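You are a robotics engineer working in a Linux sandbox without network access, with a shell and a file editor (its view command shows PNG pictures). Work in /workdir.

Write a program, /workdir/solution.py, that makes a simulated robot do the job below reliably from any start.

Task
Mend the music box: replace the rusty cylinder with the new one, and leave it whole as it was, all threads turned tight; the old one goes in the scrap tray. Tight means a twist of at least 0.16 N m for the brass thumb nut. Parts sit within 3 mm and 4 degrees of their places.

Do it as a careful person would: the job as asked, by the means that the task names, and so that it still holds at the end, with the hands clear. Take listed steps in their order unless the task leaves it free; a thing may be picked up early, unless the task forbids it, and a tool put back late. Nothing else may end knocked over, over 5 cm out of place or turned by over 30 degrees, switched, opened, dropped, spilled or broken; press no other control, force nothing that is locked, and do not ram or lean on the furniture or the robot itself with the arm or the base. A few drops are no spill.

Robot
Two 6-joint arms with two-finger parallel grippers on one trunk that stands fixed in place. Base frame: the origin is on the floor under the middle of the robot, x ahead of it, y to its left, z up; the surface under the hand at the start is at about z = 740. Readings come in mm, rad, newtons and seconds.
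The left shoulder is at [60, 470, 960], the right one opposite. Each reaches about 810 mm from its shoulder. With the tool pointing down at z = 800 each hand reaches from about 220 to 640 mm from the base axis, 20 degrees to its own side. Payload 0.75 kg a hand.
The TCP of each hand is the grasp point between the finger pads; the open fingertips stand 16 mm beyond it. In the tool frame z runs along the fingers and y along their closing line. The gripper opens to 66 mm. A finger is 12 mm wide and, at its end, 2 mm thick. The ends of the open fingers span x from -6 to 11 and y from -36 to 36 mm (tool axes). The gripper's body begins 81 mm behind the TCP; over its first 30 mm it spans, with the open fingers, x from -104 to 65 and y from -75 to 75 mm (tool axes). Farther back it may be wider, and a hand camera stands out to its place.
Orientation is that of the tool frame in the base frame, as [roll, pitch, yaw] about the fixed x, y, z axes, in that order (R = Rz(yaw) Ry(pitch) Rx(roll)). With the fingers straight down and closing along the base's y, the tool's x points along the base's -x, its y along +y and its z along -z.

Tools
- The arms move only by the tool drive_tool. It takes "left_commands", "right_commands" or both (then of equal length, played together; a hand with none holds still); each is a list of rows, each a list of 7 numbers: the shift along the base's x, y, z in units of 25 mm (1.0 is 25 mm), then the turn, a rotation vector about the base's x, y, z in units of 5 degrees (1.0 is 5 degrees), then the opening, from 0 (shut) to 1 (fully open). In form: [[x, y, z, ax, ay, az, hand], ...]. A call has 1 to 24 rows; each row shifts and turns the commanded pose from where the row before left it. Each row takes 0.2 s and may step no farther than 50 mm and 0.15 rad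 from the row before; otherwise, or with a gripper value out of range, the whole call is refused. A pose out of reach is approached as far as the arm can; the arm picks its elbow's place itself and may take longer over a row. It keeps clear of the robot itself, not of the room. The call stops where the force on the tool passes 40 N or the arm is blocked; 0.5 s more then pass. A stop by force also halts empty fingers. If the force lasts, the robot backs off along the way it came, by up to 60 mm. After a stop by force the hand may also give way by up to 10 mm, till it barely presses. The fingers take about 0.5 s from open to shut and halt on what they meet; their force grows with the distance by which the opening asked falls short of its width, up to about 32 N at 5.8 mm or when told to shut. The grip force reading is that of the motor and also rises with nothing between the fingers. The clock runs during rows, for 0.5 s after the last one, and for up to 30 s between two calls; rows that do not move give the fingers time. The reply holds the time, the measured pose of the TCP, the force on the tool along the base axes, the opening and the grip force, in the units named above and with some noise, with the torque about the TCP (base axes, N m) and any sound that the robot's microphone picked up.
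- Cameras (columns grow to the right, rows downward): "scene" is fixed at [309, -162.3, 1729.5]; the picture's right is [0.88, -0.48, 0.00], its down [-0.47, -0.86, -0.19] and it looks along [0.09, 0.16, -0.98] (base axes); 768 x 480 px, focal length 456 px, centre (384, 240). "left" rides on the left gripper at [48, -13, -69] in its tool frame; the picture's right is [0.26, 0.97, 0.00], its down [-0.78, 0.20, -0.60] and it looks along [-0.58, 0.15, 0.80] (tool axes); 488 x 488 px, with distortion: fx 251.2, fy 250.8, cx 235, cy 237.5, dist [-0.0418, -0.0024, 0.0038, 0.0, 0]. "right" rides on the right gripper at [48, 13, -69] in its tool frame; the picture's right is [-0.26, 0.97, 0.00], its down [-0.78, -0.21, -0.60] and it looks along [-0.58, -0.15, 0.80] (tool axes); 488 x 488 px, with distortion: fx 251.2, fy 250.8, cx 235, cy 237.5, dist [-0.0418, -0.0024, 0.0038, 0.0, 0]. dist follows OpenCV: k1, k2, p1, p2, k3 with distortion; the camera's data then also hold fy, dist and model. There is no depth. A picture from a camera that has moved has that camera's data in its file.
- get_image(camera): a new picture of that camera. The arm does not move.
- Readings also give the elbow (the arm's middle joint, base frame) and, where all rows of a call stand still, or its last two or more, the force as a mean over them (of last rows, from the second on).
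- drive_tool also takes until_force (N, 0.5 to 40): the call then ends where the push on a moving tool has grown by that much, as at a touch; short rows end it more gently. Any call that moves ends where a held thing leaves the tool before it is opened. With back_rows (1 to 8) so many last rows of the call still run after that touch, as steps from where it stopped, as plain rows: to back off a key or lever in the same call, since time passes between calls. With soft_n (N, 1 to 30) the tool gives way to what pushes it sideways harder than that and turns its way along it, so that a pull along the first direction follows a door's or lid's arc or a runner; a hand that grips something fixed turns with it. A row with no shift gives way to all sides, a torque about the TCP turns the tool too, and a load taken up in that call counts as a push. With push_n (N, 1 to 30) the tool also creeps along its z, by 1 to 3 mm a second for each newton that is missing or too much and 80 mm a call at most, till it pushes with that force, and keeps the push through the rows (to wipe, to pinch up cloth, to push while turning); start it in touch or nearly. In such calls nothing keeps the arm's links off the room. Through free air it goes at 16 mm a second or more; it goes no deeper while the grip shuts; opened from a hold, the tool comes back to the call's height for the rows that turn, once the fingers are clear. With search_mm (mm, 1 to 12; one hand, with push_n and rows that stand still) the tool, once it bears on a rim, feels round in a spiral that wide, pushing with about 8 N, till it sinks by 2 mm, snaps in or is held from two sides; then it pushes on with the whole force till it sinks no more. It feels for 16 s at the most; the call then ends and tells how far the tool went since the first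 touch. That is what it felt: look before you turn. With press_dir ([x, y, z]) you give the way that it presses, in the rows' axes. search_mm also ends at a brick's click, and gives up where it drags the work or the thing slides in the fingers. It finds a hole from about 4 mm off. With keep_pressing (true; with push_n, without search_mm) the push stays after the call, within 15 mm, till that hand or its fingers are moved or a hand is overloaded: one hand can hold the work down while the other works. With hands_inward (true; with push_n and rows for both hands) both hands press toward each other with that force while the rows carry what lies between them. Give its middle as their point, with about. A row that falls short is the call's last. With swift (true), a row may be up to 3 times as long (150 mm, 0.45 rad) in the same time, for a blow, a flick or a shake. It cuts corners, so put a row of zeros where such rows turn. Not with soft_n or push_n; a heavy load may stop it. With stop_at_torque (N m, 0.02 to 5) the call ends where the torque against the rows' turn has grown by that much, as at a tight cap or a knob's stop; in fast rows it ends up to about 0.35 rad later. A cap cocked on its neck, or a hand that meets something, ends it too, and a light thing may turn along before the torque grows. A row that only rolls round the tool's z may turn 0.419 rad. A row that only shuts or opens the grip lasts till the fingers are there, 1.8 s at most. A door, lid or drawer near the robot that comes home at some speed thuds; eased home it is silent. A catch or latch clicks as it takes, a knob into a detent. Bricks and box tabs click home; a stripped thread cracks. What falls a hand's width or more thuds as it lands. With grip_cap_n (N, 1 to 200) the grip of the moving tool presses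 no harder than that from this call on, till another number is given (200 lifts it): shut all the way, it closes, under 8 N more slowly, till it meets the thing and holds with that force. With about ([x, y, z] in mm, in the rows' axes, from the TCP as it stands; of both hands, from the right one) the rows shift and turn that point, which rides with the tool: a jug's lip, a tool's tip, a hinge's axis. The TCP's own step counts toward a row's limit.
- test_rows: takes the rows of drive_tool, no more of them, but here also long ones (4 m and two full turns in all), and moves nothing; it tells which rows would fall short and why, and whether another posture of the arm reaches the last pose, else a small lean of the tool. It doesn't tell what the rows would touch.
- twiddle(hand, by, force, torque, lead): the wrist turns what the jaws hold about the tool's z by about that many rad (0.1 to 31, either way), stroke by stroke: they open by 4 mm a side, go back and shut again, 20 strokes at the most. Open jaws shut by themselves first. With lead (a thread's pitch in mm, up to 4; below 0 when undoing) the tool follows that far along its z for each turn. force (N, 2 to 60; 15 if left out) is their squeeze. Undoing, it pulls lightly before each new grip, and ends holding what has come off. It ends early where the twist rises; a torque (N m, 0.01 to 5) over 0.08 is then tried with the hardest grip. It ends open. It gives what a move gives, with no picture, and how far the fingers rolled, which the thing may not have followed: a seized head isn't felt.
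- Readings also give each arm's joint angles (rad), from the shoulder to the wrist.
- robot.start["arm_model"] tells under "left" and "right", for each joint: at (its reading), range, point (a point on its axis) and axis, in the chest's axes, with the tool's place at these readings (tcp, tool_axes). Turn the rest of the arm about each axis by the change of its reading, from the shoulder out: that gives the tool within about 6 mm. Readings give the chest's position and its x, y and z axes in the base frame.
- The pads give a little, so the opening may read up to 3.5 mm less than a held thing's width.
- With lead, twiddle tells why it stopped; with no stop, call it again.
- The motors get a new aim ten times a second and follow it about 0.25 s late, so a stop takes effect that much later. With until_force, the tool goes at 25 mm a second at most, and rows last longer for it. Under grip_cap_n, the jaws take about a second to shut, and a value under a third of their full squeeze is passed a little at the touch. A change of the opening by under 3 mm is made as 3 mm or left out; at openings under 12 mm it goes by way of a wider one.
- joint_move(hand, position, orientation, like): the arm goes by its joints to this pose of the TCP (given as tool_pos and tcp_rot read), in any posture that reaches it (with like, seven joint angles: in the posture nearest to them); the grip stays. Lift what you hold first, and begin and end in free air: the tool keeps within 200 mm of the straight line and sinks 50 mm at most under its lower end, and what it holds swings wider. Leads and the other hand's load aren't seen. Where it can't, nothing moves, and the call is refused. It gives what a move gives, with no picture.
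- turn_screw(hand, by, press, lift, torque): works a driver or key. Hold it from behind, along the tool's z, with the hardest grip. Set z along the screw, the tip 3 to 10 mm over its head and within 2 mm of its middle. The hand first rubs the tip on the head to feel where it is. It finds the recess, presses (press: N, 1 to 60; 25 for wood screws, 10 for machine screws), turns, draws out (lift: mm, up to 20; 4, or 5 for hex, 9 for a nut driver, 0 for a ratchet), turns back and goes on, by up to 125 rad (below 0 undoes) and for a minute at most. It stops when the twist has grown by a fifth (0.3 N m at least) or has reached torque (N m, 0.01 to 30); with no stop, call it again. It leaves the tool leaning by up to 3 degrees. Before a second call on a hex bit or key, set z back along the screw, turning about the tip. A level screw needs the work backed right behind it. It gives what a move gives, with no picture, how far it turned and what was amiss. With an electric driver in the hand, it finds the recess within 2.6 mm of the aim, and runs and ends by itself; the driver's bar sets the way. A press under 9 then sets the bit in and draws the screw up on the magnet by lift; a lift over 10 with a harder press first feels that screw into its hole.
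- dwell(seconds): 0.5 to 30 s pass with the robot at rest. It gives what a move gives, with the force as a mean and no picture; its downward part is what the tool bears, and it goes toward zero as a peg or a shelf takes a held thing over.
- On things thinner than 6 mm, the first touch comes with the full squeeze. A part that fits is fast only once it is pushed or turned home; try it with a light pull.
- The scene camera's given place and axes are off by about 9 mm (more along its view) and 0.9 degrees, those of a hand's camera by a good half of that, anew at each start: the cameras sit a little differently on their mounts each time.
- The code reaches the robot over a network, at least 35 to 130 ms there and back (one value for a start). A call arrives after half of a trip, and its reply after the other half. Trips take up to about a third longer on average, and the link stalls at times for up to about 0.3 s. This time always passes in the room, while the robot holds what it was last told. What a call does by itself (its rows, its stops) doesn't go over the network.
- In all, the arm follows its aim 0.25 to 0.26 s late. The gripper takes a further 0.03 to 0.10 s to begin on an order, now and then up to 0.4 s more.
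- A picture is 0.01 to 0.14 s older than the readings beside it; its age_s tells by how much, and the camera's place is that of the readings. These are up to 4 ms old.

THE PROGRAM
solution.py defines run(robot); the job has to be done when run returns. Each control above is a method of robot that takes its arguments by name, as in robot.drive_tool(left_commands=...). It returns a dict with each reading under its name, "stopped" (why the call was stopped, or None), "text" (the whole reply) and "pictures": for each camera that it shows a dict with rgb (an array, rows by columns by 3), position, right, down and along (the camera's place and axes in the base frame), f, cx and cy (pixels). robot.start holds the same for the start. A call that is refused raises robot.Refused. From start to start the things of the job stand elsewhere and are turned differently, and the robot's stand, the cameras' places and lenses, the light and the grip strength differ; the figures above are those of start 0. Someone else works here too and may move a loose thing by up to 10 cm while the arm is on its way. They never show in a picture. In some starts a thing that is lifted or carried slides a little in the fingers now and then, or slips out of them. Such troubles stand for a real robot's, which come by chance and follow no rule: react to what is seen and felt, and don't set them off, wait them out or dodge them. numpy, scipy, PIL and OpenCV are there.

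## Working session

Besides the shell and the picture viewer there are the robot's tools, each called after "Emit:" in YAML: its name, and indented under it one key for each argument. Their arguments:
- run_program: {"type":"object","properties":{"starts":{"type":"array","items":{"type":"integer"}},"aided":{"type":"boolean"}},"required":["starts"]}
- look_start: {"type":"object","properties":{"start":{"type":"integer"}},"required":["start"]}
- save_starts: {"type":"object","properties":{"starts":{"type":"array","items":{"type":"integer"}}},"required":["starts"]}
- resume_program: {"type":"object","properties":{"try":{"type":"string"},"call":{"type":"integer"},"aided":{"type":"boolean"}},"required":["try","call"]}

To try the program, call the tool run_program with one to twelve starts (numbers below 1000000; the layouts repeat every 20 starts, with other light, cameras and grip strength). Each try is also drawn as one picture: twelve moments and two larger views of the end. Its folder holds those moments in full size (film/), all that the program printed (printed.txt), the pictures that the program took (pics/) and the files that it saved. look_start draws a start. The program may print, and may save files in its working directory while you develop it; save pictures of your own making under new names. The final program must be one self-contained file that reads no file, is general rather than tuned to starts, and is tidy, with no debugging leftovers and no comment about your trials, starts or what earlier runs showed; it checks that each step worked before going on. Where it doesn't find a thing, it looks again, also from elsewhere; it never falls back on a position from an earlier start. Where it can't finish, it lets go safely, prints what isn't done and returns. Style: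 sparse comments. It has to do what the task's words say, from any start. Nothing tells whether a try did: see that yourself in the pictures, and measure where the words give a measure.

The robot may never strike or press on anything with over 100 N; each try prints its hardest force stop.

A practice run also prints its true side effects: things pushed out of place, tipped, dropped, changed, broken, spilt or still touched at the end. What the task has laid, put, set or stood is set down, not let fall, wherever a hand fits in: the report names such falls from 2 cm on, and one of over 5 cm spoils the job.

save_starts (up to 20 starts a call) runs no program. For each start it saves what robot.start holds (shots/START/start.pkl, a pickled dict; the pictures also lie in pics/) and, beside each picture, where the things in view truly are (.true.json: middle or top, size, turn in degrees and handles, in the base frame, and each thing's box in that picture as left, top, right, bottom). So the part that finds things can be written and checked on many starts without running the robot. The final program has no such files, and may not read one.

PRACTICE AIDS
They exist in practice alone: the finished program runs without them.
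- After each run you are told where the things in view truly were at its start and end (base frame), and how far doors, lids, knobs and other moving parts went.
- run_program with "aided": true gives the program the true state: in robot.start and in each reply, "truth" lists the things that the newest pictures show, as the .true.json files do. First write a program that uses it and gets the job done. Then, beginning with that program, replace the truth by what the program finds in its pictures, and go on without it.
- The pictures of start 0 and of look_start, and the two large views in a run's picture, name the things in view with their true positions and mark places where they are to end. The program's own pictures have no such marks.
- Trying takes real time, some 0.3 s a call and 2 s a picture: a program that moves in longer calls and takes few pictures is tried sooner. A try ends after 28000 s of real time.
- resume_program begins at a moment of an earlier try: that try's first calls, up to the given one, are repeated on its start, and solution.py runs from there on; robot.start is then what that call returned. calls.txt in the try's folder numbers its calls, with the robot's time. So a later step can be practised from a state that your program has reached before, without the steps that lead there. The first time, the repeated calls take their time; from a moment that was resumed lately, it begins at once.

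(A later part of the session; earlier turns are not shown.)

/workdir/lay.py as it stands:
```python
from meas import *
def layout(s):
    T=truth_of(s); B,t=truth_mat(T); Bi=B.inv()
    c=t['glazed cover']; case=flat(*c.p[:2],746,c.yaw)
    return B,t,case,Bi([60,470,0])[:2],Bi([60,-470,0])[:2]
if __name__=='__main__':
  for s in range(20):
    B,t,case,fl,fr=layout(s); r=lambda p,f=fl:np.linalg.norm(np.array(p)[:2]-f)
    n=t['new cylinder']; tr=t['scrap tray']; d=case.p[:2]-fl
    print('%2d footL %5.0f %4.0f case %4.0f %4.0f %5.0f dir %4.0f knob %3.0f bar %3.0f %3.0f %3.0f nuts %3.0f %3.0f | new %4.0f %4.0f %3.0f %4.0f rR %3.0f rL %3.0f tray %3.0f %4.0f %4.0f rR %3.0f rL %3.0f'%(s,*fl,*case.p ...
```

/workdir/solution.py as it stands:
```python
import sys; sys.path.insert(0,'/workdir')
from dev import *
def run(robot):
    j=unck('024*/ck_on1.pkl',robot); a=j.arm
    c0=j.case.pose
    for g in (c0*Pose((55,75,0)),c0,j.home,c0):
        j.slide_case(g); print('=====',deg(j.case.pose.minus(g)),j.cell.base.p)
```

```bash
cd /workdir && grep 'draw\|====\|let_go' runs/027_start118/printed.txt | sed 's/  */ /g; s/\([0-9]\.[0-9]\)[0-9]/\1/g; s/ 0\. \]/]/g' | cut -c1-150 | head -100
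```

```text
 draw [ 68.4 -62.4] pull [ 5.1 0.9 -1.8 ] cmd [ 0. -11.8 2.6] moved [-0.0 -0.1] z 845.9 op 11.5
 draw [ 68.4 -62.4] pull [ 2.0 -2.7 -1.1 ] cmd [ 0. -3.6 2.5] moved [-0.0 -0.0] z 846.1 op 11.5
 draw [ 68.4 -62.4] pull [-0.8 -5.0 3.5 ] cmd [0. 1.5 1.6 ] moved [-0.1 -0.1] z 846.1 op 11.5
 draw [ 68.4 -62.3] pull [-2.9 -3.6 8.8 ] cmd [ 5.9 -7.0 0.5] moved [ 0.3 -0.2] z 846.2 op 11.5
 draw [ 68.5 -62.3] pull [ 7.5 -6.1 7.2 ] cmd [ 5.9 -1.5 0.8] moved [1.2 0.0] z 846.6 op 11.5
 draw [ 68.1 -62.2] pull [14.7 -7.6 1.5] cmd [0. 7.0 2. ] moved [ 0.3 -0.2] z 846.5 op 11.5
 draw [ 68.1 -62.1] pull [11.5 -2.7 8.4 ] cmd [ 5.9 -9.0 0.6] moved [ 7.6 -9.3] z 846.1 op 11.5
 draw [ 60.4 -51.8] pull [ 7.1 -2.9 11.1 ] cmd [ 6.0 -8.0 0.0] moved [ 6.4 -7.6] z 846.3 op 11.5
 draw [ 54.4 -43.0] pull [ 6.0 -3.2 11.6 ] cmd [ 6.2 -6.7 -0.0] moved [ 3.6 -0.2] z 847.7 op 11.5
 draw [ 53.4 -41.9] pull [15.1 -5.4 2.8 ] cmd [0. 3.0 1.5 ] moved [0.2 0.0] z 847.8 op 11.5
 draw [ 53.4 -41.9] pull [14.7 -4.5 5.6 ] cmd [ 6.2 -3.7 1.1] moved [ 6.9 -8.3] z 846.7 op 11.5
 draw [ 44.4 -33.6] pull [ 9.7 -3.4 12.6 ] cmd [ 6.3 -5.9 -0.2] moved [ 5.9 -6.5] z 846.9 op 11.5
 draw [ 38.7 -26.4] pull [ 7.5 -3.6 13. ] cmd [ 6.5 -4.8 -0.3 ] moved [ 5.1 -1.8] z 847.8 op 11.5
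 draw [ 33.9 -23.0] pull [ 8.5 -3.5 9.8 ] cmd [ 6.5 -4.9 0.3] moved [ 6.0 -5.2] z 847.1 op 11.5
 draw [ 27.7 -17.8] pull [ 9.8 -3.0 10.6 ] cmd [ 6.6 -5.6 0.1] moved [ 8.1 -6.5] z 847.2 op 11.5
 draw [ 19.6 -11.4] pull [11.0 -2.9 9.6 ] cmd [ 6.7 -5.2 0.3] moved [ 6.3 -4.3] z 847.4 op 11.5
 draw [13.5 -7.3] pull [12.0 -3.8 9.7 ] cmd [ 6.8 -3.0 0.3] moved [ 7.9 -5.1] z 847.8 op 11.5
 draw [ 5.6 -2.5] pull [11.4 -3.9 10.3 ] cmd [ 5.3 -1.8 0.2] moved [ 4.7 -2.4] z 847.9 op 11.5
 draw [ 1.4 -0.3] pull [11.6 -3.4 9.2 ] cmd [ 1.2 -0.7 0.4] moved [ 0.5 -0.2] z 848.0 op 11.5
 draw [ 1.4 -0.3] pull [12.8 -3.3 8.7 ] cmd [ 1.2 -1.0 0.5] moved [0.3 0.3] z 848.3 op 11.5
 draw [ 1.4 -0.3] pull [13.7 -3.8 6.9 ] cmd [1.2 0.1 0.9] moved [ 2.9 -1.5] z 848.1 op 11.5
 > let_go l bridge
===== [ 0.5 -2.1 0. 0. 0. -0.0] [-446.9 25.1]
 draw [-77.7 55.0] pull [-3.9 0.7 -5.5 ] cmd [-0. 6.5 3.4 ] moved [-0.0 0.0] z 846.2 op 11.5
 draw [-77.7 55.0] pull [-3.5 1.9 0.3 ] cmd [-0. 4.0 2.2] moved [-0.0 0.0] z 846.3 op 11.5
 draw [-77.7 55.0] pull [-7.4 2.9 3.2 ] cmd [0. 1.7 1.6] moved [-0.2 -0.0] z 846.3 op 11.5
 draw [-77.7 55.0] pull [-5.9 2.7 6.6 ] cmd [-6.5 6.8 0.9] moved [-3.2 0.0] z 846.0 op 11.5
 draw [-74.1 54.7] pull [-14.3 4.8 2.3 ] cmd [ 0. -2.1 1.8] moved [-0.2 0.1] z 846.1 op 11.5
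 draw [-74.1 54.7] pull [-14.4 4.4 5.9 ] cmd [-6.4 3.4 1.1] moved [-7.8 2.8] z 846.3 op 11.5
 draw [-65.7 52.3] pull [-12.8 3.9 3.8 ] cmd [0. 0.0 1.5] moved [-0.0 0.0] z 846.1 op 11.5
 draw [-65.7 52.3] pull [-14.8 3.9 6.3 ] cmd [-6.2 5.0 1.0] moved [-6.4 4.2] z 846.2 op 11.5
 draw [-58.8 49.4] pull [-15.0 4.1 5.5 ] cmd [ 0. -0.0 1.2 ] moved [-0.2 0.2] z 846.4 op 11.5
 draw [-58.8 49.5] pull [-15.5 4.5 7.4 ] cmd [-6.1 4.3 0.8] moved [-6.8 3.4] z 846.3 op 11.5
 draw [-51.7 46.0] pull [-14.9 4.2 8.8 ] cmd [-6.0 5.2 0.5] moved [-6.1 3.8] z 846.3 op 11.5
 draw [-45.2 42.7] pull [-13.6 5.5 7.9 ] cmd [-5.8 3. 0.7] moved [-5.7 2.7] z 846.6 op 11.5
 draw [-39.5 40.1] pull [-14.1 4.8 8.4 ] cmd [-5.7 4.9 0.6] moved [-7.0 6.2] z 846.3 op 11.5
 draw [-31.8 34.3] pull [-12.4 5.7 9.2 ] cmd [-5.5 3.2 0.4] moved [-6.9 5.2] z 846.6 op 11.5
 draw [-24.4 29.5] pull [-12.1 4.4 7.6 ] cmd [-5.3 6.9 0.7] moved [-6.1 4.1] z 846.8 op 11.5
 draw [-17.8 25.0] pull [-11.7 5.7 9.4 ] cmd [-4.9 4.8 0.4] moved [-4.8 4.5] z 846.8 op 11.5
 draw [-12.8 20.6] pull [-11.2 5.4 10.7 ] cmd [-4.7 6.0 0.1] moved [-5.4 5.7] z 846.9 op 11.5
 draw [-7. 14.6] pull [-10.6 5.9 12.2 ] cmd [-4.3 5.6 -0.1] moved [-4.6 5.2] z 847.1 op 11.5
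 draw [-2.3 9.7] pull [-12.4 6.0 11.1 ] cmd [-3.8 6.1 0.0] moved [-3.5 4.1] z 847.1 op 11.5
 > let_go l bridge
===== [-4.2 -4.3 0. 0. 0. -0.3] [-446.9 25.1]
 draw [129.4 -43.0] pull [-1.4 -0.3 -2.9 ] cmd [ 0. -3.8 2.8] moved [0. 0. 0.] z 846.4 op 11.5
 draw [129.4 -43.0] pull [-1.6 -1.1 1.1 ] cmd [ 0. -1.9 2.0] moved [-0.2 -0.0] z 846.5 op 11.5
 draw [129.4 -43.0] pull [-6.2 -0.9 4. ] cmd [ 0. -2.3 1.5 ] moved [-0.0 -0.0] z 846.5 op 11.5
 draw [129.5 -43.] pull [-7.3 -1.6 6.6 ] cmd [ 7.5 -3.5 0.9] moved [ 0.1 -0.2] z 846.6 op 11.5
 draw [129.5 -42.9] pull [ 3.3 -4.2 7.3 ] cmd [7.5 2.3 0.8] moved [ 1.8 -0.3] z 847.0 op 11.5
 draw [129.2 -42.7] pull [15.7 -2.6 -1. ] cmd [0. 1.2 2.5 ] moved [ 0.4 -0.4] z 847.2 op 11.5
 draw [129.3 -42.6] pull [12.8 -2.0 4.5 ] cmd [0. 0.0 1.4 ] moved [ 0.1 -0.0] z 847.3 op 11.5
 draw [129.3 -42.6] pull [12.7 -1.7 6.9 ] cmd [ 7.6 -3.0 0.9] moved [ 4.0 -0.1] z 848.8 op 11.5
 draw [125.5 -41.7] pull [16.0 -2.4 1.6 ] cmd [0. 0.9 1.2] moved [ 1.5 -0.6] z 848.2 op 11.5
 draw [123.4 -41.0] pull [11.2 -1.4 7.5 ] cmd [ 7.5 -3.7 0.8 ] moved [ 7.9 -3.3] z 847.3 op 11.5
 draw [115.5 -37.2] pull [11.0 -2.8 9.1 ] cmd [ 7.6 -0.5 0.4] moved [ 7.6 -2.6] z 847.6 op 11.5
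 draw [108.5 -34.2] pull [10.9 -1.8 8.9 ] cmd [ 7.6 -2.7 0.5] moved [ 8.5 -2.8] z 848.2 op 11.5
 draw [100.1 -30.9] pull [10.9 -2.0 9.9 ] cmd [ 7.6 -2.1 0.3] moved [ 7.9 -2.6] z 848.2 op 11.5
 draw [ 92.1 -27.6] pull [10.4 -1.2 11.7 ] cmd [ 7.6 -3.7 -0.0] moved [ 5.7 -2.0] z 848.1 op 11.5
 draw [ 86.8 -25.2] pull [11.8 -1.9 9.6 ] cmd [ 7.6 -1.9 0.3] moved [ 8.2 -2.3] z 848.4 op 11.5
 draw [ 78.7 -22.3] pull [11.8 -1.7 10.2 ] cmd [ 7.7 -2.2 0.2] moved [ 8.0 -2.5] z 848.2 op 11.5
 draw [ 70.7 -19.3] pull [10.9 -2.0 9.1 ] cmd [ 7.7 -1.3 0.4] moved [ 6.6 -1.7] z 848.4 op 11.5
 draw [ 64.1 -17.5] pull [11.4 -1.6 11.3 ] cmd [ 7.7 -2.3 0.0] moved [ 8.1 -2.2] z 848.4 op 11.5
 draw [ 56.0 -15.1] pull [13.3 -1.3 10.3 ] cmd [ 7.7 -2.8 0.2] moved [ 7.1 -1.8] z 848.7 op 11.5
 draw [ 48.8 -12.6] pull [12.9 -1.0 9.5 ] cmd [ 7.7 -3.3 0.4 ] moved [ 7.8 -2.1] z 848.6 op 11.5
 draw [ 41.1 -10.3] pull [13.1 -2.2 8.8 ] cmd [ 7.7 -0.6 0.5] moved [ 6.6 -1.9] z 848.6 op 11.5
 draw [34.5 -8.5] pull [14.6 -1.8 8.3 ] cmd [ 7.7 -1.4 0.6] moved [ 7.2 -1.8] z 848.8 op 11.5
 draw [27.2 -6.9] pull [14.7 -1.4 9.9 ] cmd [ 7.7 -2.3 0.3] moved [ 8.6 -1.9] z 849.3 op 11.5
 draw [18.9 -4.6] pull [14.1 -1.6 9.9 ] cmd [ 7.7 -1.8 0.3] moved [ 6.5 -1.7] z 849.0 op 11.5
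 draw [12.7 -2.6] pull [15.1 -0.9 10. ] cmd [ 7.8 -2.8 0.3 ] moved [ 8.0 -2.6] z 849.0 op 11.5
 draw [ 4.5 -0.0] pull [13.7 -2.1 11.5 ] cmd [4.5 1.7] moved [ 4.9 -0.9] z 849.0 op 11.5
 > let_go l bridge
===== [-0.9 0.0 0. 0. 0. 0.1] [-446.9 25.1]
 draw [-131.1 38.8] pull [-0.4 0.1 -2.7 ] cmd [-0. 3.8 2.8] moved [-0.0 0.0] z 845.4 op 11.5
 draw [-131.1 38.8] pull [2.2 0.9 0.7 ] cmd [-0. 1.8 2.1] moved [-0. 0. 0.] z 845.5 op 11.5
 draw [-131.1 38.8] pull [-1.8 1.5 2.8 ] cmd [-0. 0.5 1.7] moved [-0.2 -0.0] z 845.6 op 11.5
 draw [-131.1 38.8] pull [-0.6 2.0 8.4 ] cmd [-7.6 1.8 0.6] moved [-1.3 -0.1] z 846.4 op 11.5
 draw [-130.0 39.2] pull [-19.5 0.9 1.9 ] cmd [0. 2.1 1.9] moved [-0.4 0.0] z 846.3 op 11.5
 draw [-130.0 39.2] pull [-18.6 3.0 3.4 ] cmd [ 0. -2.6 1.6] moved [-0.4 -0.0] z 846.0 op 11.5
 draw [-130.0 39.2] pull [-18.1 1.9 4.9 ] cmd [ 0. -0.2 1.3] moved [-0.4 0.0] z 846.3 op 11.5
 draw [-130.0 39.2] pull [-16.1 1.1 5.9 ] cmd [-7.6 3.9 1.1] moved [-7.5 1.2] z 846.0 op 11.5
 draw [-121.3 38.2] pull [-18.8 1.3 5. ] cmd [0. 1.4 1.3 ] moved [-0.8 0.1] z 846.5 op 11.5
 draw [-121.3 38.2] pull [-19.3 2.7 5. ] cmd [ 0. -1.6 1.3 ] moved [-1.9 1.0] z 845.9 op 11.5
 draw [-118.1 37.2] pull [-17.6 2.9 7.1 ] cmd [-7.6 0.2 0.8] moved [-8.9 0.4] z 845.8 op 11.5
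 draw [-109.2 36.5] pull [-15.3 1.6 9.6 ] cmd [-7.5 3.4 0.3] moved [-7.7 3.4] z 845.9 op 11.5
 draw [-101.2 34.5] pull [-16.4 2.2 7.1 ] cmd [-7.5 2.2 0.8] moved [-8.5 0.8] z 846.1 op 11.5
 draw [-93.2 33.8] pull [-15.0 2.5 7.7 ] cmd [-7.5 1.8 0.7] moved [-6.6 1.8] z 846.2 op 11.5
 draw [-86.6 32.3] pull [-15.4 1.8 8.6 ] cmd [-7.5 3.6 0.5] moved [-7.9 1.7] z 846.1 op 11.5
 draw [-78.4 30.7] pull [-14.4 1.7 9.1] cmd [-7.4 4.2 0.4] moved [-8.6 4.9] z 846.2 op 11.5
 draw [-69.4 27.0] pull [-14.4 2.7 8.3 ] cmd [-7.4 2.0 0.6] moved [-8.3 0.5] z 846.3 op 11.5
 draw [-60.6 26.1] pull [-13.2 2.5 9.9 ] cmd [-7.3 3.1 0.3] moved [-5.6 3.1] z 846.3 op 11.5
 draw [-54.7 23.7] pull [-13.7 2.9 10.8 ] cmd [-7.3 2.1 0.1] moved [-7.0 1.8] z 846.6 op 11.5
 draw [-47.5 21.7] pull [-13.9 2.1 11.7 ] cmd [-7.3 4.2 -0.0] moved [-9.0 5.2] z 846.3 op 11.5
 draw [-37.9 17.0] pull [-12.3 3.8 11.4 ] cmd [-7.3 0.3 0.0] moved [-7.5 3.7] z 846.5 op 11.5
 draw [-30.1 13.7] pull [-12.7 2.9 13.1 ] cmd [-7.3 2.5 -0.3] moved [-7.1 0.7] z 846.8 op 11.5
 draw [-22.9 12.6] pull [-11.9 2.5 13. ] cmd [-7.1 4.3 -0.3 ] moved [-6.5 2.8] z 847.0 op 11.5
 draw [-16.5 9.9] pull [-12.2 2.6 12.6 ] cmd [-7.0 4.6 -0.2] moved [-6.6 3.2] z 846.9 op 11.5
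 draw [-9.9 6.6] pull [-11.5 3.8 13.2 ] cmd [-7.0 2.2 -0.3] moved [-6.6 3.4] z 847.1 op 11.5
 draw [-3.2 3.4] pull [-12.5 2.8 11.8 ] cmd [-4.0 3.4 -0.0] moved [-5.0 2.7] z 846.8 op 11.5
 > let_go l bridge
===== [-1.8 0.0 0. 0. 0. -0.3] [-446.9 25.1]
```

```bash
cd /workdir; ls; wc -l src/*.py dev.py dry.py solution.py
```

```text
__pycache__
an1.py
an2.py
an3.py
an4.py
an5.py
an6.py
an7.py
an8.py
an9.py
cal.pkl
cal2.pkl
dev.py
dry.py
flow.py
geo.py
grid.py
kin.py
lay.py
meas.py
mont.py
pics
runs
shots
show.py
solution.py
src
src_bak020
start0
t1.py
t2.py
t3.py
t_mask.py
v
  258 src/a_base.py
  380 src/b_arm.py
  244 src/c_sight.py
   70 src/d_parts.py
  353 src/e_bench.py
  269 src/f_job.py
  102 dev.py
   68 dry.py
    7 solution.py
 1751 total
```

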